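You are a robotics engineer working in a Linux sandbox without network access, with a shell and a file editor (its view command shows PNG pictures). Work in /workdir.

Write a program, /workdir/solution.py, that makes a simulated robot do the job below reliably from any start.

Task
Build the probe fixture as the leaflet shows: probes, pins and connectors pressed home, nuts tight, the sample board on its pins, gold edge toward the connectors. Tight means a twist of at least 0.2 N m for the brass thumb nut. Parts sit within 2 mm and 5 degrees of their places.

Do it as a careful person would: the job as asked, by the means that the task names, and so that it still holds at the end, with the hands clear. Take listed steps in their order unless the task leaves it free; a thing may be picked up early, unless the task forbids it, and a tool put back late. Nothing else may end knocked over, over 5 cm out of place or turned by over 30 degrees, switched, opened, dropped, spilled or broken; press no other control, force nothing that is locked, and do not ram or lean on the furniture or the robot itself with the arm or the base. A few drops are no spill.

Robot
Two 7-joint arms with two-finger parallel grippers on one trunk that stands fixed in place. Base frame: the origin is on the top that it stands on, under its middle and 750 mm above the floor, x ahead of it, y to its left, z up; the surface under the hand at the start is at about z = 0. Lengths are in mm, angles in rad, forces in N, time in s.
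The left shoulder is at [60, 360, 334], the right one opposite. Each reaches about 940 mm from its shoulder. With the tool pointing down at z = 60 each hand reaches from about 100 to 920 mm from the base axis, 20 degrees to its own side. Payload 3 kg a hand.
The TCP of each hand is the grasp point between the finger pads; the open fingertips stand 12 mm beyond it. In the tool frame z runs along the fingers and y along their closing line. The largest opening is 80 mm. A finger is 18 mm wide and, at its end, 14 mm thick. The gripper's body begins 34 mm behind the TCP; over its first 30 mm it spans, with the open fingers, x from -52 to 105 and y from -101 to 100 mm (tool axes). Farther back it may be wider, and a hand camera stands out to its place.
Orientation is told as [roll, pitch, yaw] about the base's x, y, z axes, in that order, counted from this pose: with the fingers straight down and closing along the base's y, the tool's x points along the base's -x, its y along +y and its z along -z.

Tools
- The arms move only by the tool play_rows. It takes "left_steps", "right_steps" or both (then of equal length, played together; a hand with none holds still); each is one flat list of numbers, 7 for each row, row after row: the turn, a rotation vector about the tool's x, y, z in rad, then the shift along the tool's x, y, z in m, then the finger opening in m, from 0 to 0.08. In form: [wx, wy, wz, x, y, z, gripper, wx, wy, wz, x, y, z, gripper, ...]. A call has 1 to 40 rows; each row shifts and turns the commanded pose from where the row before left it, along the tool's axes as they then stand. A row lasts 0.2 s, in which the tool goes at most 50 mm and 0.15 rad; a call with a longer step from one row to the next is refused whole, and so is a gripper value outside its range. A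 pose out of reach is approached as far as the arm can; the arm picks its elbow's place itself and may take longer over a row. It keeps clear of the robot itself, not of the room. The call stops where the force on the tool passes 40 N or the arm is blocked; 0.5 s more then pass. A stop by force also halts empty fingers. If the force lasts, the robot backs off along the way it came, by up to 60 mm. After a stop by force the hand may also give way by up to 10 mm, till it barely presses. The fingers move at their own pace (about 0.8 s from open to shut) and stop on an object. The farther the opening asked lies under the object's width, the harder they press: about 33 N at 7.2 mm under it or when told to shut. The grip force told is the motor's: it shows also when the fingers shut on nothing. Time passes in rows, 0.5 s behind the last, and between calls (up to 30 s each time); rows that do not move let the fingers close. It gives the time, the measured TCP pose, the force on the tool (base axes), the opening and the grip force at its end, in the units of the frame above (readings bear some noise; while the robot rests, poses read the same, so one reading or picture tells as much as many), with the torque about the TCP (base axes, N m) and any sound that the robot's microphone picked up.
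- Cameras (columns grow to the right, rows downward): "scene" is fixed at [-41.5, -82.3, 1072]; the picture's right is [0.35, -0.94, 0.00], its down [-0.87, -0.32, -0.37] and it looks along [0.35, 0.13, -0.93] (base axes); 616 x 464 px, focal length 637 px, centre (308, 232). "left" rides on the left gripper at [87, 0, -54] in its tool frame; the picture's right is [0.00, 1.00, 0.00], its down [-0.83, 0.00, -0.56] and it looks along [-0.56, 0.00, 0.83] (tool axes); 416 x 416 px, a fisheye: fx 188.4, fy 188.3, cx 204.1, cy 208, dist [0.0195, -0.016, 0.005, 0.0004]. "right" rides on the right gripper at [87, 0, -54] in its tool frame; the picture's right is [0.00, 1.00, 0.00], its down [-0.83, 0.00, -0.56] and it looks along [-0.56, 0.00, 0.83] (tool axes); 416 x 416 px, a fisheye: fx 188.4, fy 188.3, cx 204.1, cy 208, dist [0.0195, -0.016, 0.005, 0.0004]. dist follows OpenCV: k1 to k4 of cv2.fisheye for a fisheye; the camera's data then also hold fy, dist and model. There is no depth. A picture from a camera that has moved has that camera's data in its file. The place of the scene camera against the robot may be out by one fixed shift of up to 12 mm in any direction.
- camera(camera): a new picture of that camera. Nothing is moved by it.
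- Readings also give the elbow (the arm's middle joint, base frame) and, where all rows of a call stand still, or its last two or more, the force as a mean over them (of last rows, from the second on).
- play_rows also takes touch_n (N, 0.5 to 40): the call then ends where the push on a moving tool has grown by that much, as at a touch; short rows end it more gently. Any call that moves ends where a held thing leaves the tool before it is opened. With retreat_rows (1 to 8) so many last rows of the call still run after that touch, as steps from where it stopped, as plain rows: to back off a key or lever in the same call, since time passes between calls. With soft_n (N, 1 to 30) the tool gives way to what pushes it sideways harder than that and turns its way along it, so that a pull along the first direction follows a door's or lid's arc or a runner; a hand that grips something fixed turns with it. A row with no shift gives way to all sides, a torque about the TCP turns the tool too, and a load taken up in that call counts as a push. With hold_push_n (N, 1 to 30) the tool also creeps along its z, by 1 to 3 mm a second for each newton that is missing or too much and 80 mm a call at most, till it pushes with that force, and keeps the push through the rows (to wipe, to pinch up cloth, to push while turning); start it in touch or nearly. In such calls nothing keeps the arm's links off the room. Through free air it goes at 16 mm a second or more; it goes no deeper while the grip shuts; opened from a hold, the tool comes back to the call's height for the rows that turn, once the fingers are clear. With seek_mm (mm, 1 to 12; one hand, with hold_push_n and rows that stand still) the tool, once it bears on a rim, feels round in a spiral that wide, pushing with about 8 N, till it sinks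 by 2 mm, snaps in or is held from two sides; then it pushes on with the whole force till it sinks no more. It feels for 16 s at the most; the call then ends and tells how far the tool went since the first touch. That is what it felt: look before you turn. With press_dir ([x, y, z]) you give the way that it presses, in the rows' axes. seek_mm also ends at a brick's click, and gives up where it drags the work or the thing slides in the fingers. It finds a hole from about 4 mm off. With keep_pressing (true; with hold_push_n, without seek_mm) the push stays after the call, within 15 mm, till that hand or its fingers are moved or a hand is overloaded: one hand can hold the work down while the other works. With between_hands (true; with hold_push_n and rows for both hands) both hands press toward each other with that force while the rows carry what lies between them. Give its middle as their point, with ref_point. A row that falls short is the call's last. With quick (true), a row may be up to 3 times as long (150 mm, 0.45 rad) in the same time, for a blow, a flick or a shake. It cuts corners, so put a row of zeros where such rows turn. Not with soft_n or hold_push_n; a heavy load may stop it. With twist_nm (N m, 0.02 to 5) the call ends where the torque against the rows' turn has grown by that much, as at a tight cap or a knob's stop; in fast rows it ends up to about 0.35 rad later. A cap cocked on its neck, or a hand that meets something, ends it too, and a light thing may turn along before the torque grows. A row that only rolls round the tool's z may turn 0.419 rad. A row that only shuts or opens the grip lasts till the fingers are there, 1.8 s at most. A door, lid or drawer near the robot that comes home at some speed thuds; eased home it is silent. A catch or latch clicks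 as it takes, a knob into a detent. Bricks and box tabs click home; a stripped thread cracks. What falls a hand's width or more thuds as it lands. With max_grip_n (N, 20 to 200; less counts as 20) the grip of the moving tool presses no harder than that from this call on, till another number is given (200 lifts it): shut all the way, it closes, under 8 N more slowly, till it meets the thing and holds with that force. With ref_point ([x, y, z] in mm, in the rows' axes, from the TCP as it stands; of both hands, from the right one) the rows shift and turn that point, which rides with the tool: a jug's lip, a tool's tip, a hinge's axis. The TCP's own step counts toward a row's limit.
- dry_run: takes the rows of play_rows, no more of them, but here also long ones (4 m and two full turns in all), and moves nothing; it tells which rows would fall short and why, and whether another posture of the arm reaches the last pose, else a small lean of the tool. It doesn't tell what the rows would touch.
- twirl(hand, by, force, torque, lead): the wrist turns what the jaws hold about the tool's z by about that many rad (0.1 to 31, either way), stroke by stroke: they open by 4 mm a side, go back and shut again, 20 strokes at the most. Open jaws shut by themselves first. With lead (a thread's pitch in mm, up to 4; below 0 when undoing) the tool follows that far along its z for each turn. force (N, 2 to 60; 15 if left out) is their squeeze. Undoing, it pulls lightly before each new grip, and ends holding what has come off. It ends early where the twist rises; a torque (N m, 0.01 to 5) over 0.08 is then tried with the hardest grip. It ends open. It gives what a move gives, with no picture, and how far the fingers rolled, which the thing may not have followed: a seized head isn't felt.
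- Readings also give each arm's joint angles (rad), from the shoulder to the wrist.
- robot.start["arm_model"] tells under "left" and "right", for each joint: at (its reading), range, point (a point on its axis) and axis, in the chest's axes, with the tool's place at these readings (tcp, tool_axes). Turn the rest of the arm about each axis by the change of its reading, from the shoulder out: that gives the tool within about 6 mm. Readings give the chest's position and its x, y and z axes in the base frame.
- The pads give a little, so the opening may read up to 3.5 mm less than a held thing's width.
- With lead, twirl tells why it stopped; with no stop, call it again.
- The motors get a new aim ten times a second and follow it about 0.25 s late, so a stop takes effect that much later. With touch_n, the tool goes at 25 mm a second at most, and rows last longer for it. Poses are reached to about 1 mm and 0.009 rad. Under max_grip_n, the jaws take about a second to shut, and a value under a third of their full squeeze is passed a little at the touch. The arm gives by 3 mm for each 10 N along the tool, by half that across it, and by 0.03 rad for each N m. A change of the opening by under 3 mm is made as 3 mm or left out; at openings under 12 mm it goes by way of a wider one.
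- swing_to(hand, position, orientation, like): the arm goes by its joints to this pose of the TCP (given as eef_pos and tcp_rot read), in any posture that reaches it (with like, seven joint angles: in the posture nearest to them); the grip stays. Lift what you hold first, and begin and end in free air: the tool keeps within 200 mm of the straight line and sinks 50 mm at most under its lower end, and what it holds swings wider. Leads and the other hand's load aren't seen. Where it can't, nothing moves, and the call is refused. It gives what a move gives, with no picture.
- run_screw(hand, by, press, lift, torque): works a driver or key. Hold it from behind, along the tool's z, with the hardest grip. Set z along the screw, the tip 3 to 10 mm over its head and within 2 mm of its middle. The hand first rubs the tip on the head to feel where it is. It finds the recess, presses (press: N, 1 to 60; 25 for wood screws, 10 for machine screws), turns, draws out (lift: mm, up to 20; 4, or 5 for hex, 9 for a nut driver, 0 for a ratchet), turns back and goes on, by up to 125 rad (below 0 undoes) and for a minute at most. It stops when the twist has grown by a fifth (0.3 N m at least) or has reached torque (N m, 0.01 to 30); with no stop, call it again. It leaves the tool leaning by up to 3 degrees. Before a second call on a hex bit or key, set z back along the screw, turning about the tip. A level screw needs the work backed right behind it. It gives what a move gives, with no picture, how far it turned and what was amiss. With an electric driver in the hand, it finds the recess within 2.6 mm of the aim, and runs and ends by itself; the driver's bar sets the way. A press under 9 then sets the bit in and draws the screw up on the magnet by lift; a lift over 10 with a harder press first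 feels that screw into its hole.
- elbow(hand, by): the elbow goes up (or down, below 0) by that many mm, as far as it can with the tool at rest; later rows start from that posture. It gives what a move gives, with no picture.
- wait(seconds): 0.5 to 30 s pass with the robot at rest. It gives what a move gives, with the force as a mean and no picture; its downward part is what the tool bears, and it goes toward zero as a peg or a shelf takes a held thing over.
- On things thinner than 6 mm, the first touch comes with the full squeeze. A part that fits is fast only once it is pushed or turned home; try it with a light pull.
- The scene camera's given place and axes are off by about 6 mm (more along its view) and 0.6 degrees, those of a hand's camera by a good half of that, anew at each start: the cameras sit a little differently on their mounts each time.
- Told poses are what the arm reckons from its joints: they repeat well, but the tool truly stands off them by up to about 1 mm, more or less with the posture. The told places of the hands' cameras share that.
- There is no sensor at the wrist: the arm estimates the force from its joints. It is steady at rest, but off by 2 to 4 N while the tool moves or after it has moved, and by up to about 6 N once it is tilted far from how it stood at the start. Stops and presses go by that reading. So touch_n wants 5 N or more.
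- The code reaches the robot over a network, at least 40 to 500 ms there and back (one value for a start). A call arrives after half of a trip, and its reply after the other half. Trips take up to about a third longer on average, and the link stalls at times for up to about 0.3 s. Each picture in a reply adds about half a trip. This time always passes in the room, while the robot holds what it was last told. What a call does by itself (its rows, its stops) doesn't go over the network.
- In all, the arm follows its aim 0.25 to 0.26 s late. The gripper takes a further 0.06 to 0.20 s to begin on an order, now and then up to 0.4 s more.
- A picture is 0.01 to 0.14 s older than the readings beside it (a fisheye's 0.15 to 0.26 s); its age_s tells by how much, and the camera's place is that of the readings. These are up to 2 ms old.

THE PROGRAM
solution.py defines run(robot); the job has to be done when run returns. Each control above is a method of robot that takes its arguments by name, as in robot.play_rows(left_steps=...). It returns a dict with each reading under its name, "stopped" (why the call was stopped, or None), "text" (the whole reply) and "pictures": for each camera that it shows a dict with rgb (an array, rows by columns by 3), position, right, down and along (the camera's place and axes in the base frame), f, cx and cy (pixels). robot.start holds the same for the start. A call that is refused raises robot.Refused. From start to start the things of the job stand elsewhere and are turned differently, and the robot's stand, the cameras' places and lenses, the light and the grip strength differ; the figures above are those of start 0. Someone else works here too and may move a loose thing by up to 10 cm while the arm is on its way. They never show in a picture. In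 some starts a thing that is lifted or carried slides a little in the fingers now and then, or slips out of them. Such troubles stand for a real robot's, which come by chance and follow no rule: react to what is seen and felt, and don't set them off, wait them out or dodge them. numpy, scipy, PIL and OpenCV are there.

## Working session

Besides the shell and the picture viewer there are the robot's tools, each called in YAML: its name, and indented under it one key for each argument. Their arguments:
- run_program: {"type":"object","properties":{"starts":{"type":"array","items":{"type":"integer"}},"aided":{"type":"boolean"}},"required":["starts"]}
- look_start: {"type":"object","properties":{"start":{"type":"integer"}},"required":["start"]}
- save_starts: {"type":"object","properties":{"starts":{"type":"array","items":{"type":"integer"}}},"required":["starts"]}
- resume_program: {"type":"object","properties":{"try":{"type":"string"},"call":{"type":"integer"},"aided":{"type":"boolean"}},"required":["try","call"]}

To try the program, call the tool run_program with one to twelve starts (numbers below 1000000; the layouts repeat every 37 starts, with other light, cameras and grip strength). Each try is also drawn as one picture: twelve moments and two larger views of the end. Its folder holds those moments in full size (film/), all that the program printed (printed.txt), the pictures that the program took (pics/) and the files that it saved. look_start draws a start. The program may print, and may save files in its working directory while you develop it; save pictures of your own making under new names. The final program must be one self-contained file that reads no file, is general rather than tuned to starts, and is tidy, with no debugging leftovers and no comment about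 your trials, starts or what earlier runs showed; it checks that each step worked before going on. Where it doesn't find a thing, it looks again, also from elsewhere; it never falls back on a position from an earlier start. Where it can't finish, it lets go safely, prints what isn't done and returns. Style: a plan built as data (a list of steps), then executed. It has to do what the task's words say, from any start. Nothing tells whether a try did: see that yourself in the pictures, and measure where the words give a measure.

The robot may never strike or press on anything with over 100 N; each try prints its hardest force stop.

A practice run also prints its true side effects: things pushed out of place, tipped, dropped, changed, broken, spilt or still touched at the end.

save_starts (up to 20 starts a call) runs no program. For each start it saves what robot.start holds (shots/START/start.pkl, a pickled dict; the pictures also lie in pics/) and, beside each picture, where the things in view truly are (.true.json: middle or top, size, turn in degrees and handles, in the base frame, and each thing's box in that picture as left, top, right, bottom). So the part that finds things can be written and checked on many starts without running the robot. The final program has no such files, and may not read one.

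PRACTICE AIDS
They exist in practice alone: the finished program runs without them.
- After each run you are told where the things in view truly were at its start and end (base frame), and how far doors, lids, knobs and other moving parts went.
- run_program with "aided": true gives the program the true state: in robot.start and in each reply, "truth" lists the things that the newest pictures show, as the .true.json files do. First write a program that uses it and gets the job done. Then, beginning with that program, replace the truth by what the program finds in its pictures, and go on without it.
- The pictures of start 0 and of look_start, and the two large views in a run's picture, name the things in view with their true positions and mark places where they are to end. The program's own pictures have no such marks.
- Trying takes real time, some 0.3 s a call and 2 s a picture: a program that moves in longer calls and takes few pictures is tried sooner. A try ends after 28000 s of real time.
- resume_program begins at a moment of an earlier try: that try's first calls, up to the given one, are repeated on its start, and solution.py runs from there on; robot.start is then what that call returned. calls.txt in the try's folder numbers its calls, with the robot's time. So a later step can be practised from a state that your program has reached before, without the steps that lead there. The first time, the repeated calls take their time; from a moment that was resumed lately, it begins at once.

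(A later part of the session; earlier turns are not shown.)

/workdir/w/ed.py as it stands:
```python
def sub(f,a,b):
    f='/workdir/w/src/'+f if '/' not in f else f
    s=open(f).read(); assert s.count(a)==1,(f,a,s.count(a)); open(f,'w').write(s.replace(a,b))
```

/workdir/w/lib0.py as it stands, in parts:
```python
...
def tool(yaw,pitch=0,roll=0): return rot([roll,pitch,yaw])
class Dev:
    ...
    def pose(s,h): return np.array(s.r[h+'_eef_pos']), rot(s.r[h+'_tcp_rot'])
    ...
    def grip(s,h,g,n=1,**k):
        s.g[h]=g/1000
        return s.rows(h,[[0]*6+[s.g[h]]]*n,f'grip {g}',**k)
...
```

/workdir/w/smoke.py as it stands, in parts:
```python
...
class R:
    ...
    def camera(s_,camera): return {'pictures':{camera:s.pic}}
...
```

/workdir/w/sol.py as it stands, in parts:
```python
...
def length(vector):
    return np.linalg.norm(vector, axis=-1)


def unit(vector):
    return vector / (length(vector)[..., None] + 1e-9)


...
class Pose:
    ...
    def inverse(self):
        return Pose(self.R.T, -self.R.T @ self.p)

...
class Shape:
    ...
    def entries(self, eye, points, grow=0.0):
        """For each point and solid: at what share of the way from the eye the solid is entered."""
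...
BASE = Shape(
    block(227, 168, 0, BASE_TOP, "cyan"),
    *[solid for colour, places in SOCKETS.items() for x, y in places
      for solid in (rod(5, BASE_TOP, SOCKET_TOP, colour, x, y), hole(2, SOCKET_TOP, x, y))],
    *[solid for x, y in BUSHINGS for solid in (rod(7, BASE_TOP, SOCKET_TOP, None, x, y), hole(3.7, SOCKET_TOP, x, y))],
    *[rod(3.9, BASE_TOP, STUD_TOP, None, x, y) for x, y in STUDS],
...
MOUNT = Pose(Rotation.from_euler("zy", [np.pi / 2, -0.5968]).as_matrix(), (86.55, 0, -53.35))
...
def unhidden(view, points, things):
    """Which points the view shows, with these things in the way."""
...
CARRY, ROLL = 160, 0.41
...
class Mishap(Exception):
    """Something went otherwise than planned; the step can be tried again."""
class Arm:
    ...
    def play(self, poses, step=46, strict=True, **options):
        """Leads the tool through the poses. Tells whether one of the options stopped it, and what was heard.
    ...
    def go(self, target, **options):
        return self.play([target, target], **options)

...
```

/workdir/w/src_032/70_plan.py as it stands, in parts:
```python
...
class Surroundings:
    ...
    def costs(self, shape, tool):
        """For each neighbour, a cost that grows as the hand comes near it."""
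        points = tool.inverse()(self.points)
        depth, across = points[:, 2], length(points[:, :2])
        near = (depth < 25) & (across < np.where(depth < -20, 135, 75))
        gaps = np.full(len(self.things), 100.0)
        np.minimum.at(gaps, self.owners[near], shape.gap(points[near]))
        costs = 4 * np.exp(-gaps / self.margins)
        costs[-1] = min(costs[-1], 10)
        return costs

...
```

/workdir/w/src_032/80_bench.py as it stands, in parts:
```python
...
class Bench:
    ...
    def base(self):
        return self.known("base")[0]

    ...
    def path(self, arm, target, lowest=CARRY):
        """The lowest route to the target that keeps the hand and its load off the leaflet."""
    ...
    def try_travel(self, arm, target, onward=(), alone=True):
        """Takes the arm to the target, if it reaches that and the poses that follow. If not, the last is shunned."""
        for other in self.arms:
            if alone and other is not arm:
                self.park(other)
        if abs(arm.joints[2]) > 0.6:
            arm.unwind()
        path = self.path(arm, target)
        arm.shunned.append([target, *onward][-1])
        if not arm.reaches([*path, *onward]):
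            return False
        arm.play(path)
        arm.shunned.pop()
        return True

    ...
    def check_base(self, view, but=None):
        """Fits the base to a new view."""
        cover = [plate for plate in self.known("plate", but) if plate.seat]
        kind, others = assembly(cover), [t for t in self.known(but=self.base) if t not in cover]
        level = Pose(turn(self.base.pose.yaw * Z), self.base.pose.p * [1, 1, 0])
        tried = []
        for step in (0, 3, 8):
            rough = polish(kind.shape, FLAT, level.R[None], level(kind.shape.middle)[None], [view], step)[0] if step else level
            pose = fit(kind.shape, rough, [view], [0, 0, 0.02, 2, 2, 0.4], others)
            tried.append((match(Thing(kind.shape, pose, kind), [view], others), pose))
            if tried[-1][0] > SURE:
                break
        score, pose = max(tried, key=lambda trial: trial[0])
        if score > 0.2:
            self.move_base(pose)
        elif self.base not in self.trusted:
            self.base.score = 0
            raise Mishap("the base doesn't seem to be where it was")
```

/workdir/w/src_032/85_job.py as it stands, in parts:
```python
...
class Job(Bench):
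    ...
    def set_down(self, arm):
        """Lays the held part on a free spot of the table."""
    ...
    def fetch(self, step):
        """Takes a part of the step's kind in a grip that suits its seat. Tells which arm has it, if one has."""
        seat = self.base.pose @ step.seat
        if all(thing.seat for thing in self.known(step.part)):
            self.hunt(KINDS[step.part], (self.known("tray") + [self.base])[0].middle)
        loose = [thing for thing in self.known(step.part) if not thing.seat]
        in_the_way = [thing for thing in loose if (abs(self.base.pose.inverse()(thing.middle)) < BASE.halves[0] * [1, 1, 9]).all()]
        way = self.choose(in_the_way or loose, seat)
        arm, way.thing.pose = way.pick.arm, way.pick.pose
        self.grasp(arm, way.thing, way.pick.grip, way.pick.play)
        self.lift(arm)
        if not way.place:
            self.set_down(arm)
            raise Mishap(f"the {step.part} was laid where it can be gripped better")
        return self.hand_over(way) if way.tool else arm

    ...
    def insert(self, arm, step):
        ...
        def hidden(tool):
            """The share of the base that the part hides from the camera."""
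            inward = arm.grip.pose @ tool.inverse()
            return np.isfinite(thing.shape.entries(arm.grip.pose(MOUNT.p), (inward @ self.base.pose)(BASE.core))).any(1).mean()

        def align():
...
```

```bash
cd /workdir/w; cat src/40_view.py src/50_match.py
```

```text
# ---------------------------------------------------------------- pictures

def pick_up(image, pixels):
    """The image's values at fractional pixel places; zero outside it."""
    flat = np.float32(pixels).reshape(-1, 2)
    padded = np.vstack([flat, np.zeros((1024 - len(flat) % 1024, 2), np.float32)]).reshape(-1, 1024, 2)
    values = cv2.remap(image, padded, None, cv2.INTER_LINEAR)
    return values.reshape(-1, *image.shape[2:])[:len(flat)].reshape(pixels.shape[:-1] + image.shape[2:])


def blur(image, width):
    return cv2.GaussianBlur(image, (0, 0), width)


def eye_of(picture):
    axes = np.array([picture["right"], picture["down"], picture["along"]]).T
    return Pose(Rotation.from_matrix(axes).as_matrix(), picture["position"])


@lru_cache(None)
def pixel_grid(height, width):
    return np.float32(np.dstack(np.meshgrid(np.arange(width), np.arange(height))))


class View:
    """One picture of a hand's fisheye camera, with the place that it was taken from."""

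    def __init__(self, picture, eye, white=(190, 190, 190)):
        self.eye, self.rgb, self.white = eye, np.float32(picture["rgb"]), np.float32(white)
        self.focal = np.float32([picture["f"], picture["fy"]])
        self.centre = np.float32([picture["cx"], picture["cy"]])
        self.dist = [float(k) for k in picture["dist"]]
        self.pixels = pixel_grid(*self.rgb.shape[:2])
        self.clear = np.float32(length(self.pixels - self.centre) < 0.485 * self.rgb.shape[1])
        self.bare = self

    def project(self, points):
        q = (np.float32(points) - np.float32(self.eye.p)) @ np.float32(self.eye.R)
        across = np.hypot(q[..., 0], q[..., 1]) + 1e-6
        angle = np.arctan2(across, q[..., 2])
        square, (k1, k2, k3, k4) = angle * angle, self.dist
        bent = angle * (1 + square * (k1 + square * (k2 + square * (k3 + square * k4))))
        return q[..., :2] * (bent / across)[..., None] * self.focal + self.centre

    def rays(self, pixels):
        flat = (pixels - self.centre) / self.focal
        angle = bent = length(flat)[..., None]
        for _ in range(3):
            angle = bent / (1 + sum(k * angle ** (2 * i + 2) for i, k in enumerate(self.dist)))
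        return np.concatenate([unit(flat) * np.sin(angle), np.cos(angle)], -1) @ self.eye.R.T

    def cover(self, shape, pose, grow=1.5):
        """Leaves out the part of the picture that this shape hides; the whole is kept as bare."""
        self.bare = copy(self)
        coarse = self.pixels[1::3, 1::3]
        inward = pose.inverse()
        far = inward(self.eye.p + 1000 * self.rays(coarse.reshape(-1, 2)))
        free = np.isinf(shape.entries(inward(self.eye.p), far, grow)).all(1).reshape(coarse.shape[:2])
        self.clear = self.clear * (cv2.resize(np.float32(free), self.clear.shape[::-1]) > 0.7)

    def sees(self, points):
        return pick_up(self.clear, self.project(points)) > 0.99

    @lru_cache(24)
    def lines(self, width):
        """The direction of the local edge, as a doubled angle; of length one on a clear edge."""
        if width:
            return blur(self.lines(0), width)
        log = np.log(self.rgb + 10)
        gx, gy = (cv2.Scharr(log, -1, *d, scale=1 / 32) for d in ((1, 0), (0, 1)))
        xx, yy, xy = (cv2.transform(square, np.full((1, 3), 1 / 3)) for square in (gx * gx, gy * gy, gx * gy))
        return np.dstack([xx - yy, 2 * xy]) / (xx + yy + FAINT_EDGE ** 2)[..., None]

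    @lru_cache(1)
    def busy(self, width):
        """How rich in edges each pixel's surroundings are."""
        return blur(cv2.magnitude(*cv2.split(self.lines(1.0))), width)

    @lru_cache(36)
    def colour(self, name, width):
        """How well each pixel has the named colour, from zero to one."""
        if width:
            return blur(self.colour(name, 0), width)
        red, blue, red_leeway, blue_leeway, least, most = COLOURS[name]
        r, g, b = cv2.split(np.log((self.rgb + 10) / (self.white + 10)))
        off, light = ((r - g - red) / red_leeway) ** 2 + ((b - g - blue) / blue_leeway) ** 2, np.exp(10 * cv2.max(r, cv2.max(g, b)))
        shown = 1 / (1 + off * off * off + least ** 10 / light + light / most ** 10)
        return shown * self.gleam() if name == "gleam" else shown

    def gleam(self):
        """How far each pixel, or one close by, outshines its wider surroundings, from zero to one."""
        red = self.rgb[..., 0]
        rise = np.log((red + 10) / (np.float32(cv2.medianBlur(np.uint8(red), 51)) + 10))
        return np.tanh((cv2.dilate(np.maximum(rise, 0), np.ones((5, 5))) / 0.2) ** 2)


@dataclass(eq=False)
class Thing:
    shape: Shape
    pose: Pose
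    kind: Kind = None
    stance: Stance = None
    score: float = 1.0
    seat: Pose = None

    @property
    def middle(self):
        return self.pose(self.shape.middle)

    def gap(self, points):
        return self.shape.gap(self.pose.inverse()(points))


def unhidden(view, points, things):
    """Which points the view shows, with these things in the way."""
    seen = view.sees(points)
    ways = unit(points - view.eye.p)
    for thing in things:
        near = seen & (length(np.cross(ways, thing.middle - view.eye.p)) < thing.shape.radius)
        if near.any():
            inward = thing.pose.inverse()
            seen[near] = (thing.shape.entries(inward(view.eye.p), inward(points[near]), -0.4) >= 1).all(1)
    return seen


def trace(view, shape, pose, others=()):
    """The visible edge points of a placed shape, their pixels, the normals there and their edges' numbers."""
    points, directions, facing = shape.outline(pose.inverse()(view.eye.p)[None])
    points, directions = pose(points[facing]), directions[facing] @ pose.R.T
    pixels = view.project(points)
    along = view.project(points + directions) - pixels
    scale = view.focal[0] / length(points - view.eye.p)
    keep = unhidden(view, points, [Thing(shape, pose), *others]) & (length(along) > 0.25 * scale)
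    return points[keep], pixels[keep], unit(along[keep])[:, ::-1] * [-1, 1], shape.groups[facing[0]][keep]


def edge_offsets(view, pixels, normals, window):
    """How far along each normal the picture's edge lies, and how clear it is there."""
    places = np.arange(-int(5 * window) - 2, int(5 * window) + 3) / 2
    profile = pick_up(view.rgb, pixels[:, None] + places[:, None] * normals[:, None])
    change = profile[:, 2:] - profile[:, :-2]
    slope = length(change)
    clearness = np.tanh(slope / (length(profile[:, 1:-1]) + 20) / (2 * FAINT_EDGE))
    left, middle, right = slope[:, :-2], slope[:, 1:-1], slope[:, 2:]
    merit = ((middle >= left) & (middle > right)) * (clearness * slope ** 0.3)[:, 1:-1]
    best = np.argmax(merit * np.exp(-0.5 * (places[2:-2] / window) ** 2), 1)
    at = np.arange(len(best)), best
    nudge = 0.25 * (right - left)[at] / (2 * middle - left - right + 1e-6)[at]
    offsets = places[2:-2][best] + np.clip(nudge, -0.5, 0.5)
    lines = pick_up(view.lines(0), pixels + offsets[:, None] * normals)
    return offsets, np.clip(agreement(lines, normals), 0, 1) * (merit[at] > 0)


def agreement(lines, normals):
    nx, ny = normals[..., 0], normals[..., 1]
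    return lines[..., 0] * (nx * nx - ny * ny) + lines[..., 1] * 2 * nx * ny


def fit(shape, pose, views, doubt, others=(), axes=np.eye(3), pivot=None):
    """Moves a pose till the shape's edges lie on those of the views.

    doubt tells how far it may be off: three turns about the pivot and three shifts, in the given axes.
    """
    pivot = pose(shape.middle) if pivot is None else pivot
    doubt, moved = np.array(doubt, float), np.zeros(6)
    for window in (2.5, 1.8, 1.2, 0.9, 0.9):
        normal, target = np.eye(6), -moved
        for view in views:
            points, pixels, normals, _ = trace(view, shape, pose, others)
            if len(points) < 4:
                continue
            offsets, clearness = edge_offsets(view, pixels, normals, window)
            pull = ((view.project(points[:, None] + np.eye(3) / 2) - pixels[:, None]) * normals[:, None]).sum(-1) * 2
            slopes = np.hstack([np.cross(points - pivot, pull) @ axes, pull @ axes]) * doubt
            weights = clearness / (1 + (offsets / (0.6 * window)) ** 2) / window ** 2
            normal = normal + slopes.T @ (slopes * weights[:, None])
            target = target + slopes.T @ (offsets * weights)
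        step = np.linalg.solve(normal, target)
        moved += step
        vector, shift = (step * doubt).reshape(2, 3) @ axes.T
        pose, pivot = pose.turned(vector, pivot) + shift, pivot + shift
    return pose


def weighted(views, middles):
    """Each view with the numbers of the places that it is among the nearest to, and its weight for them."""
    ranges = np.zeros((len(views), len(middles)), np.float32)
    for view, row in zip(views, ranges):
        row += length(middles - view.eye.p)
        near = np.flatnonzero(row < 400)
        row[near] *= np.where(view.sees(middles[near]), 1, 3)
    least = ranges.min(0)
    for view, row in zip(views, ranges):
        weight = (least / row) ** 2
        near = np.flatnonzero(weight > 0.4)
        for start in range(0, len(near), 2000):
            yield view, near[start:start + 2000], weight[near[start:start + 2000]]


def colour_share(shape, R, middles, views, width, count=20):
    """For many poses at once: how much of the shape's colours the views show there."""
    shares = 1.0
    for name in dict.fromkeys(shape.tints):
        spots = shape.spots[shape.tints == name] - np.float32(shape.middle)
        spots = spots[np.linspace(0, len(spots) - 1, min(len(spots), count)).astype(int)]
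        sums = np.zeros((2, len(R)))
        for view, at, weight in weighted(views, middles):
            pixels = view.project(spots @ np.float32(R[at]).transpose(0, 2, 1) + middles[at, None])
            seen = pick_up(view.clear, pixels)
            sums[:, at] += weight * np.array([pick_up(view.colour(name, width), pixels) * seen, 0.8 * seen + 0.2]).sum(2)
        shares = shares * (sums[0] / sums[1] + (0 if name == shape.solids[0].colour else 0.7))
    return shares


def edge_share(shape, R, middles, views, width, count):
    """For many poses at once: how well about so many points of the shape's edges match the views."""
    sums = np.zeros((2, len(R)))
    for view, at, weight in weighted(views, middles):
        axes = np.float32(R[at]).transpose(0, 2, 1)
        origin = np.float32(middles[at] - R[at] @ shape.middle)[:, None]
        eyes = ((np.float32(view.eye.p) - origin) @ np.float32(R[at]))[:, 0]
        points, directions, facing = shape.outline(eyes, 1 + len(shape.edges) // count)
        pixels = view.project(points @ axes + origin)
        along = unit(view.project((points + directions) @ axes + origin) - pixels)
        seen = facing * pick_up(view.clear, pixels)
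        agreed = -agreement(pick_up(view.lines(width), pixels), along)
        sums[:, at] += weight * np.array([agreed * seen, 0.8 * seen + 0.2 * facing]).sum(2)
    return sums[0] / (sums[1] + 1e-6) + 0.1


def match(thing, views, others=()):
    """How well a placed thing explains the views, from zero to one. A missing edge or colour weighs heavily."""
    shape, pose = thing.shape, thing.pose
    edges, colours, most = np.zeros((2, shape.groups[-1] + 1)), {}, 0
    for view in views:
        weight = (100 / length(view.eye.p - thing.middle)) ** 2
        _, pixels, normals, groups = trace(view, shape, pose, others)
        offsets, clearness = edge_offsets(view, pixels, normals, 1.0)
        np.add.at(edges[0], groups, weight * clearness * np.exp(-0.7 * offsets ** 2))
        np.add.at(edges[1], groups, weight)
        most = max(most, len(groups) / len(shape.edges))
        tints, fronts = shape.tints_seen(pose.inverse()(view.eye.p))
        spots, seen = pose(shape.spots), unhidden(view, pose(fronts), others)
        for name in set(tints[seen]) - {""}:
            pixels = view.project(spots[seen & (tints == name)])
            telling = np.where(pick_up(view.rgb, pixels).max(1) > GLARE, 0.1, 1)
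            shown = pick_up(view.colour(name, 0), pixels)
            colours[name] = colours.get(name, 0) + weight * np.array([shown @ telling, telling.sum()])
    if not colours or not edges.any():
        return 0.0
    shares = [(np.sqrt(got * total).sum() / total.sum()) ** 2 for got, total in (edges, np.transpose(list(colours.values())))]
    return np.prod(shares) * min(1, most / 0.15) / thing.kind.shown


def calibrate(pictures):
    """From pictures of an open hand: its camera's place in the tool frame, and the gripper's colour."""
    view = View({**pictures[0], "rgb": np.median([picture["rgb"] for picture in pictures], 0)}, MOUNT)
    shifts = np.array(list(product(np.arange(-10, 10.1, 1.0), repeat=3)))
    tried = PADS, np.tile(np.eye(3), (len(shifts), 1, 1)), PADS.middle + shifts, [view], 1.0
    rough = Pose(p=shifts[np.argmax(edge_share(*tried, 100) * colour_share(*tried))])
    pads = fit(PADS, rough, [view], [0.004] * 3 + [3] * 3, pivot=MOUNT.p)
    return pads.inverse() @ MOUNT, pick_up(blur(view.rgb, 5), view.project(np.array([22, 0, -52])))


# ---------------------------------------------------------------- finding things

SURE = 0.41


def nearest(views, point, count=4):
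    """The views that show a point best."""
    ranked = sorted((view for view in views if view.sees(point)), key=lambda view: length(view.eye.p - point))
    return [view for view in ranked[:count] if length(view.eye.p - point) < 2.4 * length(ranked[0].eye.p - point)]


def best_apart(scores, points, apart, count):
    """The numbers of the best scores whose points lie apart."""
    chosen, scores = [], scores.copy()
    while len(chosen) < count and len(scores) and scores.max() > 0:
        chosen.append(scores.argmax())
        scores[length(points - points[chosen[-1]]) < apart] = 0
    return chosen


def seen_from_all(views, points, image_of):
    """The mean, over the nearest views, of what a map made from each view shows at the points."""
    sums = np.zeros((2, len(points)))
    for view, at, weight in weighted(views, points):
        pixels = view.project(points[at])
        sums[:, at] += weight * pick_up(view.clear, pixels) * np.array([pick_up(image_of(view), pixels), 1 + 0 * at])
    return sums[0] / (sums[1] + 0.05)


def promising(shape, middles, views, others):
    """The free places where the views show the shape's main colour and some edges; lone patches first."""
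    reach, tint = min(12, round(np.sort(shape.halves[0])[1] / 3, 1)), shape.solids[0].colour
    merit = seen_from_all(views, middles, lambda view: view.colour(tint, reach))
    merit *= np.tanh(8 * seen_from_all(views, middles, lambda view: view.busy(2.5 * reach)))
    middles, merit = middles[merit > 0.12], merit[merit > 0.12]
    if shape.radius < 50 and len(middles):
        merit *= 1.1 - seen_from_all(views, middles, lambda view: view.colour(tint, 12))
    middles = middles[np.argsort(-merit)]
    for other in others:
        near = np.flatnonzero(length(middles - other.middle) < other.shape.radius + 4)
        middles = np.delete(middles, near[other.gap(middles[near]) < 2], 0)
    return middles[:8000 if tint in ("grey", "steel") else 1200]


def polish(shape, stance, R, middles, views, step):
    """Improves rough poses by trying many around each of them, in ever smaller steps."""
    free = np.array([stance.lean, stance.lean, stance.period > 0, 1, 1, 1.5 * (stance.level is None)])
    trials = np.random.default_rng(0).normal(size=(int(20 * free.sum()), 6)) * free
    trials[0] = 0
    for size in step * np.array([0.8, 0.55, 0.35, 0.2]):
        tried_R = turn(trials[:, :3] * size / shape.radius) @ R[:, None]
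        tried_middles = middles[:, None] + trials[:, 3:] * size
        tried = shape, tried_R.reshape(-1, 3, 3), tried_middles.reshape(-1, 3), views, round(1 + size) / 2
        best = np.arange(len(R)), (edge_share(*tried, 130) * colour_share(*tried)).reshape(len(R), -1).argmax(1)
        R, middles = tried_R[best], tried_middles[best]
    return [Pose(axes, middle - axes @ shape.middle) for axes, middle in zip(R, middles)]


def settle(thing, views, others, shift=3.0):
    """Fits a resting thing to the views, and scores it anew. A tipped thing loses by reaching into others."""
    lean, rise = 0.1 * thing.stance.lean, shift if thing.stance.level is None else 0.7
    thing.pose = fit(thing.shape, thing.pose, views, [lean, lean, 0.2, shift, shift, rise], others)
    thing.score = match(thing, views, others)
    for other in others:
        if thing.pose.R[2, 2] < 0.9 and length(other.middle - thing.middle) < other.shape.radius + thing.shape.radius:
            thing.score *= np.exp(-6 * (other.gap(thing.pose(thing.shape.cloud)) < -1.5).mean())
    return thing


def straighten(thing):
    """Lays a thing that is nearly level quite level. A round one is turned so that its y axis is level."""
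    pose, axis = thing.pose, thing.pose.R[:, 2]
    if thing.kind.round and abs(axis[2]) < 0.999:
        level = unit(np.cross(Z, axis))
        pose = Pose(np.array([np.cross(level, axis), level, axis]).T, pose.p)
    tilt = min((tilt_of(way) for way in (*pose.R.T, *-pose.R.T) if way[2] > 0.5), key=length)
    thing.pose = pose.turned(-tilt, thing.middle) if length(tilt) * thing.shape.radius < 1.6 else pose
    return thing


def search(kind, stance, count, views, area, levels, others):
    """Candidates for a kind of thing in one stance, in an area (least and most x, then y), at about these levels."""
    whole = stance.shape or kind.shape
    shape = whole.from_above(stance.axes)
    step = float(np.clip(shape.radius / 9, 2.5, 7))
    lift = -((whole.cloud - shape.middle) @ stance.axes.T)[:, 2].min()
    heights = lift + np.array(levels if stance.level is None else [stance.level])
    middles = np.array(list(product(spread(*area[:2], step), spread(*area[2:], step), heights)))
    yaws = spread(-stance.period / 2, stance.period / 2, 1.8 * step / shape.radius)
    middles = promising(shape, middles, views, others)
    if not len(middles):
        return []
    R, middles = np.tile(turn(yaws[:, None] * Z) @ stance.axes, (len(middles), 1, 1)), np.repeat(middles, len(yaws), 0)
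    width = round(step) / 2
    if len(R) > 5000:
        rough = (colour_share(shape, R, middles, views, width, 8) if shape.radius > 50
                 else edge_share(shape, R, middles, views, width, 24))
        kept = np.argsort(-rough)[:5000]
        R, middles = R[kept], middles[kept]
    scores = colour_share(shape, R, middles, views, width) * edge_share(shape, R, middles, views, width, 100)
    keys = np.hstack([middles * [1, 1, 0.3], R[:, :, 0] * shape.radius / 2, R[:, :, 2] * shape.radius / 2])
    best = best_apart(scores, keys, 3.5 * step, 2 * count + (2 if shape.radius > 50 else 12))
    poses = polish(shape, stance, R[best], middles[best], views, step) if best else []
    if abs(stance.axes[2, 2]) < 0.1:
        poses += [pose.turned(np.pi * Z, pose(shape.middle)) for pose in poses[:2 * count]]
    things = [Thing(whole, pose, kind, stance) for pose in poses]
    return [settle(thing, nearest(views, thing.middle), others) for thing in things]


def overlap(one, other):
    """Whether two things claim the same space."""
    if length(one.middle - other.middle) > one.shape.radius + other.shape.radius:
        return False
    return any((b.gap(a.pose(a.shape.core)) < 0).mean() > 0.2 for a, b in ((one, other), (other, one)))


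def certain(thing, views):
    """Whether a thing matches well, and was seen twice from near enough for its size."""
    ranges = np.array([length(view.eye.p - thing.middle) for view in views if view.sees(thing.middle)]) - 1.5 * thing.shape.radius
    return thing.score >= SURE and (ranges < 170).any() and (ranges < 235).sum() >= 2


def find(kind, count, views, area, levels, others, stances, plausible):
    """Plausible things of a kind, best first. Later stances are tried only while fewer than count are certain."""
    candidates, best = [], []
    for stance in stances:
        sure = [thing for thing in best if certain(thing, views)]
        if len(sure) >= count:
            break
        candidates += filter(plausible, search(kind, stance, count - len(sure), views, area, levels, [*others, *sure]))
        best = []
        for thing in sorted(candidates, key=lambda thing: -thing.score):
            if thing.score >= thing.stance.least and len(best) < count + 2 and not any(overlap(thing, t) for t in [*best, *others]):
                best.append(thing)
    return sorted(best, key=lambda thing: not certain(thing, views))


def find_bulky(views, area):
    """Points on what else stands on the table: dark bins, which are tall, and cloth."""
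    xs, ys = spread(*area[:2], 8), spread(*area[2:], 8)
    grid = np.array(list(product(xs, ys, [40.0])))
    dark, cloth = (seen_from_all(views, grid, lambda view: view.colour(name, 0)) for name in ("black", "cloth"))
    taken = cv2.morphologyEx(np.uint8(dark + cloth > 0.55).reshape(len(xs), -1), cv2.MORPH_OPEN, np.ones((6, 6)))
    count, labels = cv2.connectedComponents(taken)
    patches = [labels.ravel() == label for label in range(1, count)]
    return np.vstack([np.zeros((0, 3))] + [grid[patch] + rise * Z for patch in patches
                                           for rise in ((5, 40, 75) if dark[patch].mean() > 0.2 else (5,))])
```

```bash
cd /workdir/w; cat hook.py build.py; cat lg.py; ls /workdir/runs | tail -12; grep -n "force on the tool passed" /workdir/runs/032_start18/log.txt | cut -c1-300
```

```text
# ================= development hook (not part of the final program)
import pickle as _pk, time as _tm, sys as _sys, os as _os, traceback as _tb
_LOG=open('log.txt','w'); _ST={'n':0,'truth':None,'clock':0,'shots':0,'cpu':_tm.process_time()}
RESUME=None; CAP=2300
def log(*a): print(*a,file=_LOG,flush=True)
def _f(v,k=1): return '('+','.join(f'{x:.{k}f}' for x in v)+')'
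def _d(t,po=None):
    po=po or t.pose; sh=t.shape; c=po((sh.cloud.min(0)+sh.cloud.max(0))/2)
    return f"{_f(c)} t{np.degrees(np.arccos(np.clip(po.R[2,2],-1,1))):.1f} y{np.degrees(po.yaw):.1f}"
_NM={'fixture base':'base','white spacer':'spacer','guide plate':'plate','green sample board':'board','locating pin':'pin','brass thumb nut':'nut'}
def _tr(t):
    T=[u for u in _ST['truth'] or [] if t.kind and _NM.get(u['name'],u['name'])==t.kind.name]
    if not T: return ''
    u=min(T,key=lambda u:length(np.array(u['centre'])-t.middle))
    return f" TRUE {_f(u['centre'],0)} t{u['tilt']} y{u['yaw']:.0f}"
class _Proxy:
    def __init__(s,robot): s._r=robot; s.start=robot.start; s.Refused=robot.Refused
    def __getattr__(s,name):
        f=getattr(s._r,name)
        def call(**kw):
            cpu=_tm.process_time()-_ST['cpu']
            if _ST['clock']>CAP: log('CAPPED'); raise SystemExit('capped')
            try: r=f(**kw)
            except s.Refused as e: log('  REFUSED',name,e); raise
            _ST['cpu']=_tm.process_time(); _ST['n']+=1; _ST['clock']=r.get('clock',_ST['clock'])
            head=f"  #{_ST['n']} {_ST['clock']:.0f}s"+(f" cpu{cpu:.0f}" if cpu>1.5 else '')
            if name=='camera': _ST['truth']=r.get('truth'); log(head,'camera',kw['camera'],'shot',_ST['shots'])
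            elif name=='dry_run':
                if 'fall short' in r['text']: log(head,'dry',r['text'][:300].replace('\n',' '))
            else:
                side='left' if 'left_steps' in kw or kw.get('hand')=='left' else 'right'; g=lambda k:r[side+'_'+k]
                opts={k:v for k,v in kw.items() if not k.endswith('_steps') and k!='press_dir'}
                extra=[l for l in r['text'].split('\n') if 'heard' in l or 'reach' in l or 'since' in l]
                log(head,side[0],name if name!='play_rows' else f"{len(kw[side+'_steps'])//7}r",opts or '',_f(g('eef_pos')),_f(g('tcp_rot'),2),'F',_f(g('wrist_force'),0),f"Mz{g('moment')[2]:.2f} o{g('opening')} g{g('grip_force'):.0f} q7 {g('joint angles')[6]:.2f} q3 {g('joint angles')[2]:.2f}",('STOP '+r['stopped'][:60]) if r['stopped'] else '',*[e[:200] for e in extra])
            return r
        return call
def _wrap(cls,name,before=None,after=None):
    old=getattr(cls,name)
    def new(self,*a,**k):
        if before: before(self,*a,**k)
        r=old(self,*a,**k)
        if after: after(self,r,*a,**k)
        return r
    setattr(cls,name,new)
def _shot(arm,r):
    _os.makedirs('shots',exist_ok=True); job=_ST['job']
    _pk.dump(dict(side=arm.side,pic=r[0],pose=(r[1].R,r[1].p),gap=r[2],truth=_ST['truth'],n=_ST['n'],state=_state(job,False)),open(f"shots/{_ST['shots']}.pkl",'wb')); _ST['shots']+=1
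_wrap(Arm,'shoot',after=_shot)
_P=lambda p:None if p is None else (p.R,p.p)
_U=lambda p:None if p is None else Pose(*p)
def _state(job,bulky=True):
    return dict(things=[(t.kind.name,_P(t.pose),t.stance and tuple(t.stance)[:5],t.score,_P(t.seat)) for t in job.things],bulky=job.bulky if bulky else None,
      arms=[dict(aim=_P(a.aim),pose=_P(a.pose),gap=a.gap,opening=a.opening,mount=_P(a.mount),white=a.white,held=job.things.index(a.held) if a.held else None,grip=a.grip and (_P(a.grip.pose),*a.grip[1:]),shunned=[_P(p) for p in a.shunned],shoulder=a.shoulder) for a in job.arms],n=_ST['n'])
def _restore(job,S):
    job.things=[Thing(LEAFLET_STAND if n=='leaflet' else KINDS[n].shape,_U(p),KINDS[n],st and Stance(*st),sc,_U(se)) for n,p,st,sc,se in S['things']]
    if S['bulky'] is not None: job.bulky=S['bulky']
    for a,d in zip(job.arms,S['arms']):
        a.aim,a.pose,a.gap,a.opening,a.mount,a.white=_U(d['aim']),_U(d['pose']),d['gap'],d['opening'],_U(d['mount']),d['white']
        a.joints=[0]*7; a.held=None if d['held'] is None else job.things[d['held']]; a.grip=d['grip'] and Grip(_U(d['grip'][0]),*d['grip'][1:]); a.shunned=[_U(p) for p in d['shunned']]
RECHECK=False
def _do(job,step):
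    _ST['job']=job; k=_ALL.index(step)
    if k==20 and RECHECK:
        for s in _ALL[16:20]:
            log(f"== STEP 99 recheck")
            try: job.screw_on(s)
            except Mishap: pass
    pass; _os.makedirs('states',exist_ok=True); _pk.dump(_state(job),open(f'states/{k}.pkl','wb'))
    log(f"== STEP {k} {step.name} after call {_ST['n']} at {_ST['clock']:.0f}s")
_ALL=list(PLAN)
_wrap(Job,'do',before=_do)
def _hd(h):
    tool=h.pose@h.grip.pose; tilt,yaw,tw=h.arm.bearing(tool)
    return f"{h.arm.side[0]} c{h.cost:.1f} g{h.grip.cost or 0:.1f}{'SNATCH' if h.grip.cost is None else ''} w{h.grip.width} t{np.degrees(length(tilt)):.0f} z{tool.p[2]:.0f} play{h.play}"
_wrap(Job,'choose',after=lambda job,w,*a:log(f"WAY {w.cost:.1f} {w.thing.kind.name} {_d(w.thing)} | {_hd(w.pick)} | {_hd(w.place) if w.place else 'RELAY'} {'HANDOVER' if w.tool else ''}"))
_wrap(Job,'note',after=lambda job,r,t:log(f"NOTE {t.kind.name} {t.score:.2f} {_d(t)}{_tr(t)}"))
_wrap(Job,'check_hold',after=lambda job,r,arm,view:log(f"HOLD {_d(arm.held)}{_tr(arm.held)} tcp in part {_f(arm.grip.pose.p)} lean {_f(np.degrees(tilt_of(-arm.grip.pose.R[:,2]))[:2])} best {_ST.get('best',0):.2f}") or _ST.update(best=0))
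for _n in ('hunt','set_down','hand_over','look_closer'): _wrap(Job,_n,before=lambda job,*a,_n=_n,**k:log('DO',_n))
_match=match
def match(thing,views,others=()):
    s=_match(thing,views,others); fr=_sys._getframe(1); who=fr.f_code.co_name
    if who in('<genexpr>','<listcomp>'): who=fr.f_back.f_code.co_name
    if who=='check_hold': _ST['best']=max(_ST.get('best',0),s)
    elif who!='settle': log(f"   {who}: {thing.kind.name if thing.kind else ''} {s:.2f} {_d(thing)}{_tr(thing)}")
    return s
_mi=Mishap.__init__
def _mishap(self,*a): log('MISHAP',*a); _mi(self,*a)
Mishap.__init__=_mishap
_run=run
def run(robot):
    global PLAN
    robot=_Proxy(robot)
    if RESUME:
        S=_pk.load(open(f'/workdir/runs/{RESUME[0]}/states/{RESUME[1]}.pkl','rb')); PLAN=_ALL[RESUME[1]:RESUME[2]]; _ST['n']=S['n']
        robot.start={**_pk.load(open('/workdir/shots/0/start.pkl','rb')),**robot.start}
        _wrap(Job,'__init__',after=lambda job,r,*a:_restore(job,S))
    try: _run(robot)
    except Exception: log(_tb.format_exc()); raise
    log(f"END at {_ST['clock']:.0f}s, {_ST['n']} calls, {_ST['shots']} shots, cpu {_tm.process_time():.0f} mem {__import__('resource').getrusage(0).ru_maxrss//1024}")
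"""build.py [final]: src/*.py -> /workdir/w/sol.py (library) ; and /workdir/solution.py with 'dev' or 'final'"""
import glob,sys
text=''.join(open(f).read() for f in sorted(glob.glob('/workdir/w/src/*.py'))).rstrip()+'\n'
open('/workdir/w/sol.py','w').write(text)
if len(sys.argv)>1:
    if sys.argv[1]=='dev': text+='\n\n'+open('/workdir/w/hook.py').read()
    if len(sys.argv)>2: text+='\n\n'+open(sys.argv[2]).read()
    open('/workdir/solution.py','w').write(text)
"""lg.py run from_step [to_step] [-s]: compact log"""
import sys,re,glob
f=glob.glob(f'/workdir/runs/{sys.argv[1]}')[0]+'/log.txt'; short='-s' in sys.argv; A=[a for a in sys.argv[2:] if a!='-s']
a=int(A[0]); b=int(A[1]) if len(A)>1 else a; on=False
for l in open(f):
    m=re.match(r'== STEP (\d+)',l)
    if m: on=a<=int(m[1])<=b
    if not on: continue
    l=l.rstrip()
    if short and l.startswith('  #') and not any(k in l for k in('seek','dry','camera','limit')): continue
    if short and 'check_base' in l: continue
    l=re.sub(r'STOP stopped in row \d+ \(\w+ hand\): the force on the tool changed.*?(?= the |$)','TOUCH',l)
    l=re.sub(r'STOP stopped in row \d+ \(\w+ hand\): ','STOP ',l); l=re.sub(r'the \w+ tool went since the first touch','went',l)
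    l=re.sub(r"[{}']",'',l).replace('hold_push_n','push').replace('it sank and bears again, or is','sank').replace('-0.00','0').replace('0.00','0').replace('camera ','')
    l=re.sub(r' q3 \S+','',l) if '-q' not in sys.argv and 'swing' not in l else l
    print(l[:220])
031_start44
031_start48
031_start50
031_start51
032_start15
032_start16
032_start18
032_start19
032_start21
032_start22
032_start25
032_start27
661:  #511 887s l 8r {'touch_n': 6} (180.2,-13.2,94.4) (-0.01,-0.00,-1.06) F (-0,0,-1) Mz-0.02 o24.4 g44 q7 0.37 q3 0.74 STOP stopped in row 6 (left hand): the force on the tool passed i
```

```bash
cd /workdir/w; sed -n 640,690p /workdir/runs/032_start18/log.txt | cut -c1-260; cat /workdir/runs/032_start18/printed.txt
```

```text
  #495 863s l 4r  (326.2,103.7,135.4) (0.00,-0.00,-0.59) F (-1,-0,0) Mz-0.23 o31.9 g0 q7 -0.38 q3 1.41 
== STEP 17 the nut at (86, 58) after call 495 at 863s
WAY 1.3 nut (334.9,-159.6,14.7) t0.0 y-5.7 | l c0.5 g0.0 w25 t0 z22 play13 | l c0.7 g0.0 w25 t0 z85 play7 
  #496 866s l 1r  (326.9,103.7,160.2) (0.00,-0.00,-0.59) F (-1,-0,-0) Mz-0.25 o37.9 g0 q7 -0.38 q3 1.27 
  #497 868s l swing_to {'hand': 'left', 'position': [326.7663471934931, 103.80432004054072, 160.0], 'orientation': [0.0, 0.0, -0.6], 'like': [0.765570130804162, -0.497, 0.0, 2.766, 0.787, 0.696, 0.16557013080416194]} (326.8,103.9,160.3) (-0.00,-0.01,-0.60) F (
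  #499 872s l 18r  (335.1,-160.0,76.9) (0.00,0.00,-1.93) F (-1,-1,1) Mz-0.01 o37.9 g0 q7 -0.50 q3 0.53 
  #500 872s camera left shot 92
   grasp: nut 0.73 (335.1,-160.0,14.8) t0.2 y69.2
  #501 874s l 4r {'touch_n': 6} (334.4,-160.1,55.8) (0.00,0.00,-1.93) F (-0,-1,1) Mz-0.06 o37.9 g0 q7 -0.48 q3 0.50 
  #502 876s l 5r {'touch_n': 6} (335.2,-159.8,22.4) (0.00,0.00,-1.93) F (-0,-1,1) Mz-0.02 o37.9 g0 q7 -0.45 q3 0.45 
  #503 877s l 1r  (335.2,-159.8,22.5) (0.00,0.00,-1.93) F (0,-0,1) Mz-0.02 o24.9 g44 q7 -0.45 q3 0.45 
  #504 878s l 4r  (335.0,-159.7,52.4) (-0.00,-0.00,-1.93) F (-2,-0,-2) Mz-0.25 o24.9 g44 q7 -0.49 q3 0.50 
  #506 882s l 14r  (179.1,-12.2,159.7) (0.00,0.00,-1.06) F (1,-1,-1) Mz-0.09 o24.4 g43 q7 0.02 q3 0.77 
  #507 882s camera left shot 93
HOLD (179.3,-12.4,152.4) t0.2 y119.3 tcp in part (0.3,0.0,15.0) lean (0.0,-0.0) best 0.64
   check_base: base 0.62 (248.5,65.2,41.2) t0.0 y-165.5 TRUE (248,64,40) t0 y-165
  #508 883s l 4r  (179.5,-12.2,103.5) (-0.00,0.00,-1.06) F (1,-0,0) Mz-0.07 o24.4 g44 q7 0.30 q3 0.78 
  #509 883s camera left shot 94
HOLD (179.7,-12.5,96.3) t0.2 y119.2 tcp in part (0.4,0.1,14.9) lean (0.0,-0.0) best 0.52
   check_base: base 0.52 (248.9,65.2,41.5) t0.0 y-165.4 TRUE (248,64,40) t0 y-165
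  #510 885s l 3r  (179.7,-12.0,97.0) (0.00,0.00,-1.06) F (0,-1,0) Mz0.01 o24.4 g44 q7 0.35 q3 0.76 
  #511 887s l 8r {'touch_n': 6} (180.2,-13.2,94.4) (-0.01,-0.00,-1.06) F (-0,0,-1) Mz-0.02 o24.4 g44 q7 0.37 q3 0.74 STOP stopped in row 6 (left hand): the force on the tool passed i
  #512 888s l 3r  (179.1,-12.0,97.3) (0.00,0.00,-1.06) F (1,-2,0) Mz-0.02 o24.4 g44 q7 0.36 q3 0.76 
  #513 890s l 8r {'touch_n': 6} (179.2,-12.4,92.3) (-0.00,0.00,-1.06) F (-1,0,-1) Mz-0.08 o24.4 g44 q7 0.39 q3 0.73 STOP stopped in row 7 (left hand): the force on the tool changed 
  #514 892s l 9r  (179.2,-13.7,91.4) (-0.01,0.01,2.03) F (-1,-4,-4) Mz-0.10 o24.4 g44 q7 -2.39 q3 1.19 
  #515 893s l 7r {'touch_n': 6} (179.2,-13.7,91.4) (-0.01,0.01,2.03) F (-1,-5,-4) Mz-0.10 o24.4 g44 q7 -2.39 q3 1.19 STOP stopped in row 2 (left hand): the force on the tool changed 
  #516 895s l 1r  (179.5,-12.5,91.7) (-0.01,0.01,2.03) F (-1,-2,-1) Mz-0.11 o31.5 g0 q7 -2.39 q3 1.20 
  #517 896s l 4r  (179.5,-12.0,141.5) (-0.01,0.01,2.03) F (1,0,1) Mz-0.17 o31.5 g0 q7 -2.48 q3 1.69 
  #518 896s camera left shot 95
   check_base: base 0.54 (248.9,65.7,41.5) t0.0 y-165.9 TRUE (248,65,40) t0 y-166
   as_seen: nut 0.61 (178.9,-12.1,83.6) t0.2 y119.2
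   as_seen: nut 0.18 (179.3,-11.8,87.8) t0.0 y119.2
   as_seen: nut 0.14 (179.2,-11.6,93.5) t0.1 y119.2
  #519 898s l 1r  (179.2,-12.8,160.1) (-0.01,0.01,2.03) F (-1,-0,-2) Mz-0.20 o35.5 g0 q7 -2.47 q3 1.80 
  #520 902s l swing_to {'hand': 'left', 'position': [179.36120441623487, -12.786508308002372, 160.0], 'orientation': [-0.006000000000000227, 0.0050000000000001155, 2.03], 'like': [1.2612453789136726, 0.44, 0.0, 2.707, -0.735, 0.675, -2.991924928189664]} (179.1
  #522 910s l 33r  (179.0,-13.3,122.9) (0.00,0.00,-0.53) F (-1,-1,1) Mz0.06 o35.5 g0 q7 0.73 q3 0.28 
  #523 910s camera left shot 96
   check_base: base 0.44 (248.4,65.5,41.0) t0.0 y-165.8 TRUE (248,65,40) t0 y-166
  #524 912s l 5r {'touch_n': 6} (179.4,-12.3,92.8) (0.00,0.00,-0.53) F (0,1,2) Mz0.01 o35.5 g0 q7 0.79 q3 0.27 
  #525 913s l 4r  (179.4,-12.2,92.9) (0.00,0.00,-0.53) F (0,1,2) Mz0.01 o35.5 g0 q7 0.79 q3 0.27 
  #526 914s l 1r  (179.1,-12.8,93.0) (0.00,0.00,-0.53) F (-1,-2,1) Mz0.07 o24.4 g44 q7 0.79 q3 0.27 
  #527 917s l 9r {'twist_nm': 0.3} (177.9,-12.1,92.4) (0.00,0.00,2.56) F (-4,3,6) Mz-0.04 o24.4 g44 q7 -2.29 q3 0.67 
  #528 920s l 11r  (178.8,-12.3,91.6) (0.00,-0.00,-0.52) F (0,-1,1) Mz-0.05 o35.5 g0 q7 0.82 q3 0.32 
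  #529 921s l 1r  (178.7,-12.7,91.7) (0.00,-0.00,-0.53) F (-1,-2,1) Mz0.01 o24.6 g44 q7 0.82 q3 0.32 
  #530 924s l 9r {'twist_nm': 0.3} (178.6,-12.5,91.0) (0.00,0.00,2.56) F (0,0,-0) Mz0.02 o24.4 g44 q7 -2.28 q3 0.67 
  #531 927s l 11r  (178.9,-12.9,91.3) (0.00,-0.00,-0.52) F (1,-0,0) Mz-0.08 o35.5 g0 q7 0.82 q3 0.31 
  #532 928s l 1r  (178.8,-12.7,91.2) (0.00,-0.00,-0.52) F (-2,-4,1) Mz-0.09 o24.6 g44 q7 0.82 q3 0.31 
  #533 930s l 9r {'twist_nm': 0.3} (178.6,-12.6,90.6) (0.00,-0.00,2.55) F (-4,1,2) Mz-0.03 o24.4 g44 q7 -2.29 q3 0.67 
  #534 934s l 11r  (179.1,-12.1,90.4) (-0.00,0.00,-0.52) F (0,-1,-0) Mz-0.17 o35.5 g0 q7 0.81 q3 0.30 
  #535 935s l 1r  (178.9,-12.6,90.5) (-0.00,-0.00,-0.52) F (-1,-3,-1) Mz-0.20 o24.8 g44 q7 0.81 q3 0.30 
  #536 939s l 9r {'twist_nm': 0.3} (178.4,-12.5,89.9) (0.00,-0.01,2.55) F (-2,0,2) Mz-0.09 o24.6 g44 q7 -2.30 q3 0.65 
the spacer at (-86, 58): the fingers didn't get hold of the spacer.
The fixture is built.
```

```bash
cd /workdir/w; cat > e.py <<'EOF'
from ed import sub
sub('70_plan.py', "costs[-1] = min(costs[-1], 10)", "costs[-1] = min(costs[-1], 6 + 2 * np.log1p(costs[-1]))")
sub('80_bench.py', '''        """Takes the arm to the target, if it reaches that and the poses that follow. If not, the last is shunned."""''',
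'''        """Takes the arm to the target, if it reaches that and the poses that follow. If not, the last is shunned.

        Beside anything bulky the hand feels its way down.
        """''')
sub('80_bench.py', '''        arm.play(path)
        arm.shunned.pop()
''', '''        above = target + (CARRY - target.p[2]) * Z
        wary = target.p[2] < CARRY - 10 and any(length((self.bulky - target.p)[:, :2]) < 150)
        arm.play(self.path(arm, above) if wary else path)
        if wary and arm.go(target, step=20, touch_n=12)[0]:
            arm.go(above)
            return False
        arm.shunned.pop()
''')
sub('80_bench.py', '''        elif self.base not in self.trusted:''', '''        elif self.base not in self.trusted and unhidden(view, level(kind.shape.core), others).mean() > 0.3:''')
sub('85_job.py', '''            """The share of the base that the part hides from the camera."""
            inward = arm.grip.pose @ tool.inverse()
            return np.isfinite(thing.shape.entries(arm.grip.pose(MOUNT.p), (inward @ self.base.pose)(BASE.core))).any(1).mean()
''', '''            """The share of the base that lies behind the part or outside the camera's field."""
            points = (tool.inverse() @ self.base.pose)(BASE.core)
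            behind = np.isfinite(thing.shape.entries(arm.grip.pose(MOUNT.p), arm.grip.pose(points))).any(1)
            return (behind | (unit(points - MOUNT.p) @ MOUNT.R[:, 2] < 0.5)).mean()
''')
sub('85_job.py', '''            self.set_down(arm)
            raise Mishap(f"the {step.part} didn't go home")''', '''            self.set_down(arm)
            self.base.score = 0
            raise Mishap(f"the {step.part} didn't go home")''')
EOF
python3 e.py && python3 build.py && grep -n "check_base\|hidden" /workdir/runs/032_start15/log.txt | sed -n 1,5p; python3 lg.py 032_start21 15 15 | cut -c1-200 | head -70
```

```text
98:   check_base: base 0.64 (315.7,115.2,39.3) t0.0 y-90.1 TRUE (315,115,40) t0 y-90
102:   check_base: base 0.62 (315.2,114.9,39.4) t0.0 y-90.0 TRUE (315,115,40) t0 y-90
118:   check_base: base 0.63 (315.3,115.3,39.6) t0.0 y-90.1 TRUE (315,115,40) t0 y-90
143:   check_base: base 0.65 (315.3,115.3,39.4) t0.0 y-90.0 TRUE (315,115,40) t0 y-90
151:   check_base: base 0.64 (315.0,115.1,39.5) t0.0 y-90.1 TRUE (315,115,40) t0 y-90
== STEP 15 the plate at (0, 20) after call 371 at 597s
WAY 3.5 plate (336.7,372.5,27.3) t5.8 y11.2 | l c1.0 g0.8 w10 t9 z39 play13 | l c1.7 g0.8 w10 t15 z84 play7
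  #373 604s r 29r  (260.4,-740.7,340.0) (0,0,0) F (-2,0,-1) Mz0.06 o23.8 g0 q7 -0.80
  #375 609s l 19r  (354.3,330.3,93.2) (-0.01,0.16,0.19) F (1,-0,-0) Mz0.07 o23.1 g0 q7 0.10
  #376 609s left shot 74
   grasp: plate 0.64 (335.7,372.9,27.9) t5.9 y-168.9 TRUE (335,373,26) t5 y-169
  #377 611s l 4r touch_n: 6 (349.5,330.5,71.8) (-0.01,0.16,0.20) F (0,0,-0) Mz-0.05 o23.1 g0 q7 0.13
  #378 613s l 5r touch_n: 6 (343.8,328.7,39.3) (-0.01,0.16,0.19) F (1,0,-0) Mz-0.13 o23.1 g0 q7 0.22
  #379 614s l 1r  (343.7,328.7,39.3) (-0.01,0.16,0.20) F (1,0,-0) Mz-0.13 o9.8 g39 q7 0.22
  #380 615s l 4r  (344.3,329.0,69.6) (-0.02,0.16,0.19) F (1,-1,-2) Mz-0.13 o9.8 g39 q7 0.12
  #382 623s l 34r  (210.9,-73.7,159.4) (0,0.27,3.04) F (0,2,-2) Mz-0.10 o9.8 g39 q7 -1.47
  #383 623s left shot 75
HOLD (206.8,-118.6,148.5) t1.0 y-5.6 TRUE (207,-119,147) t1 y-6 tcp in part (-0.1,45.1,19.8) lean (-0.2,-14.3) best 0.65
   check_base: base 0.50 (219.8,30.6,39.4) t0.0 y173.9 TRUE (221,30,40) t0 y174
  #384 625s l 4r  (222.6,55.5,159.2) (0,0.26,3.04) F (0,1,-3) Mz-0.15 o9.8 g39 q7 -1.98
  #385 626s l 3r  (223.1,55.5,122.6) (0,0.26,3.04) F (0,0,-3) Mz-0.13 o9.8 g39 q7 -1.81
  #386 626s left shot 76
HOLD (218.7,10.6,111.7) t0.3 y-5.9 TRUE (219,11,110) t0 y-6 tcp in part (-0.2,45.1,19.8) lean (-0.2,-14.4) best 0.65
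  #387 629s l 3r  (223.2,56.0,117.2) (0,0.26,3.04) F (1,2,-2) Mz-0.23 o9.8 g40 q7 -1.77
  #388 631s l 10r touch_n: 6 (222.9,55.1,85.2) (0,0.26,3.04) F (1,1,-3) Mz-0.13 o9.8 g39 q7 -1.57 TOUCH
  #389 632s l 1r  (222.9,55.1,85.2) (0,0.26,3.04) F (1,1,-1) Mz-0.12 o17.8 g0 q7 -1.57
  #390 634s l 4r  (222.8,55.5,134.7) (0,0.25,3.04) F (1,0,-0) Mz-0.12 o17.8 g0 q7 -1.88
  #391 634s left shot 77
   check_base: base 0.19 (220.3,30.3,39.4) t0.0 y174.1 TRUE (221,30,40) t0 y174
   check_base: base 0.19 (220.2,30.0,39.4) t0.0 y174.0 TRUE (221,30,40) t0 y174
   check_base: base 0.18 (217.9,27.3,39.5) t0.0 y170.8 TRUE (221,30,40) t0 y174
MISHAP the base doesnt seem to be where it was
DO hunt
  #392 636s l 1r  (222.8,55.7,159.6) (0.01,0.26,3.04) F (1,1,-1) Mz-0.16 o80.1 g0 q7 -1.98
  #393 637s l swing_to hand: left, position: [222.9, 55.1, 160.0], orientation: [020000000000000018, 0.2550000000000001, 3.037], like: [1.0801072975050072, -0.349, 0.0, 2.979, -0.077, 0.328, -2.166334
  #395 640s l 8r  (230.5,30.6,150.0) (0,0,3.14) F (2,-0,0) Mz-0.07 o80.1 g0 q7 -2.08
  #396 640s left shot 78
  #398 644s l 17r  (219.8,40.8,150.0) (0,0,-1.57) F (1,-0,0) Mz-0.06 o80.1 g0 q7 -0.57
  #399 644s left shot 79
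NOTE base 0.66 (221.1,30.0,40.7) t0.0 y174.1 TRUE (221,30,40) t0 y174
```

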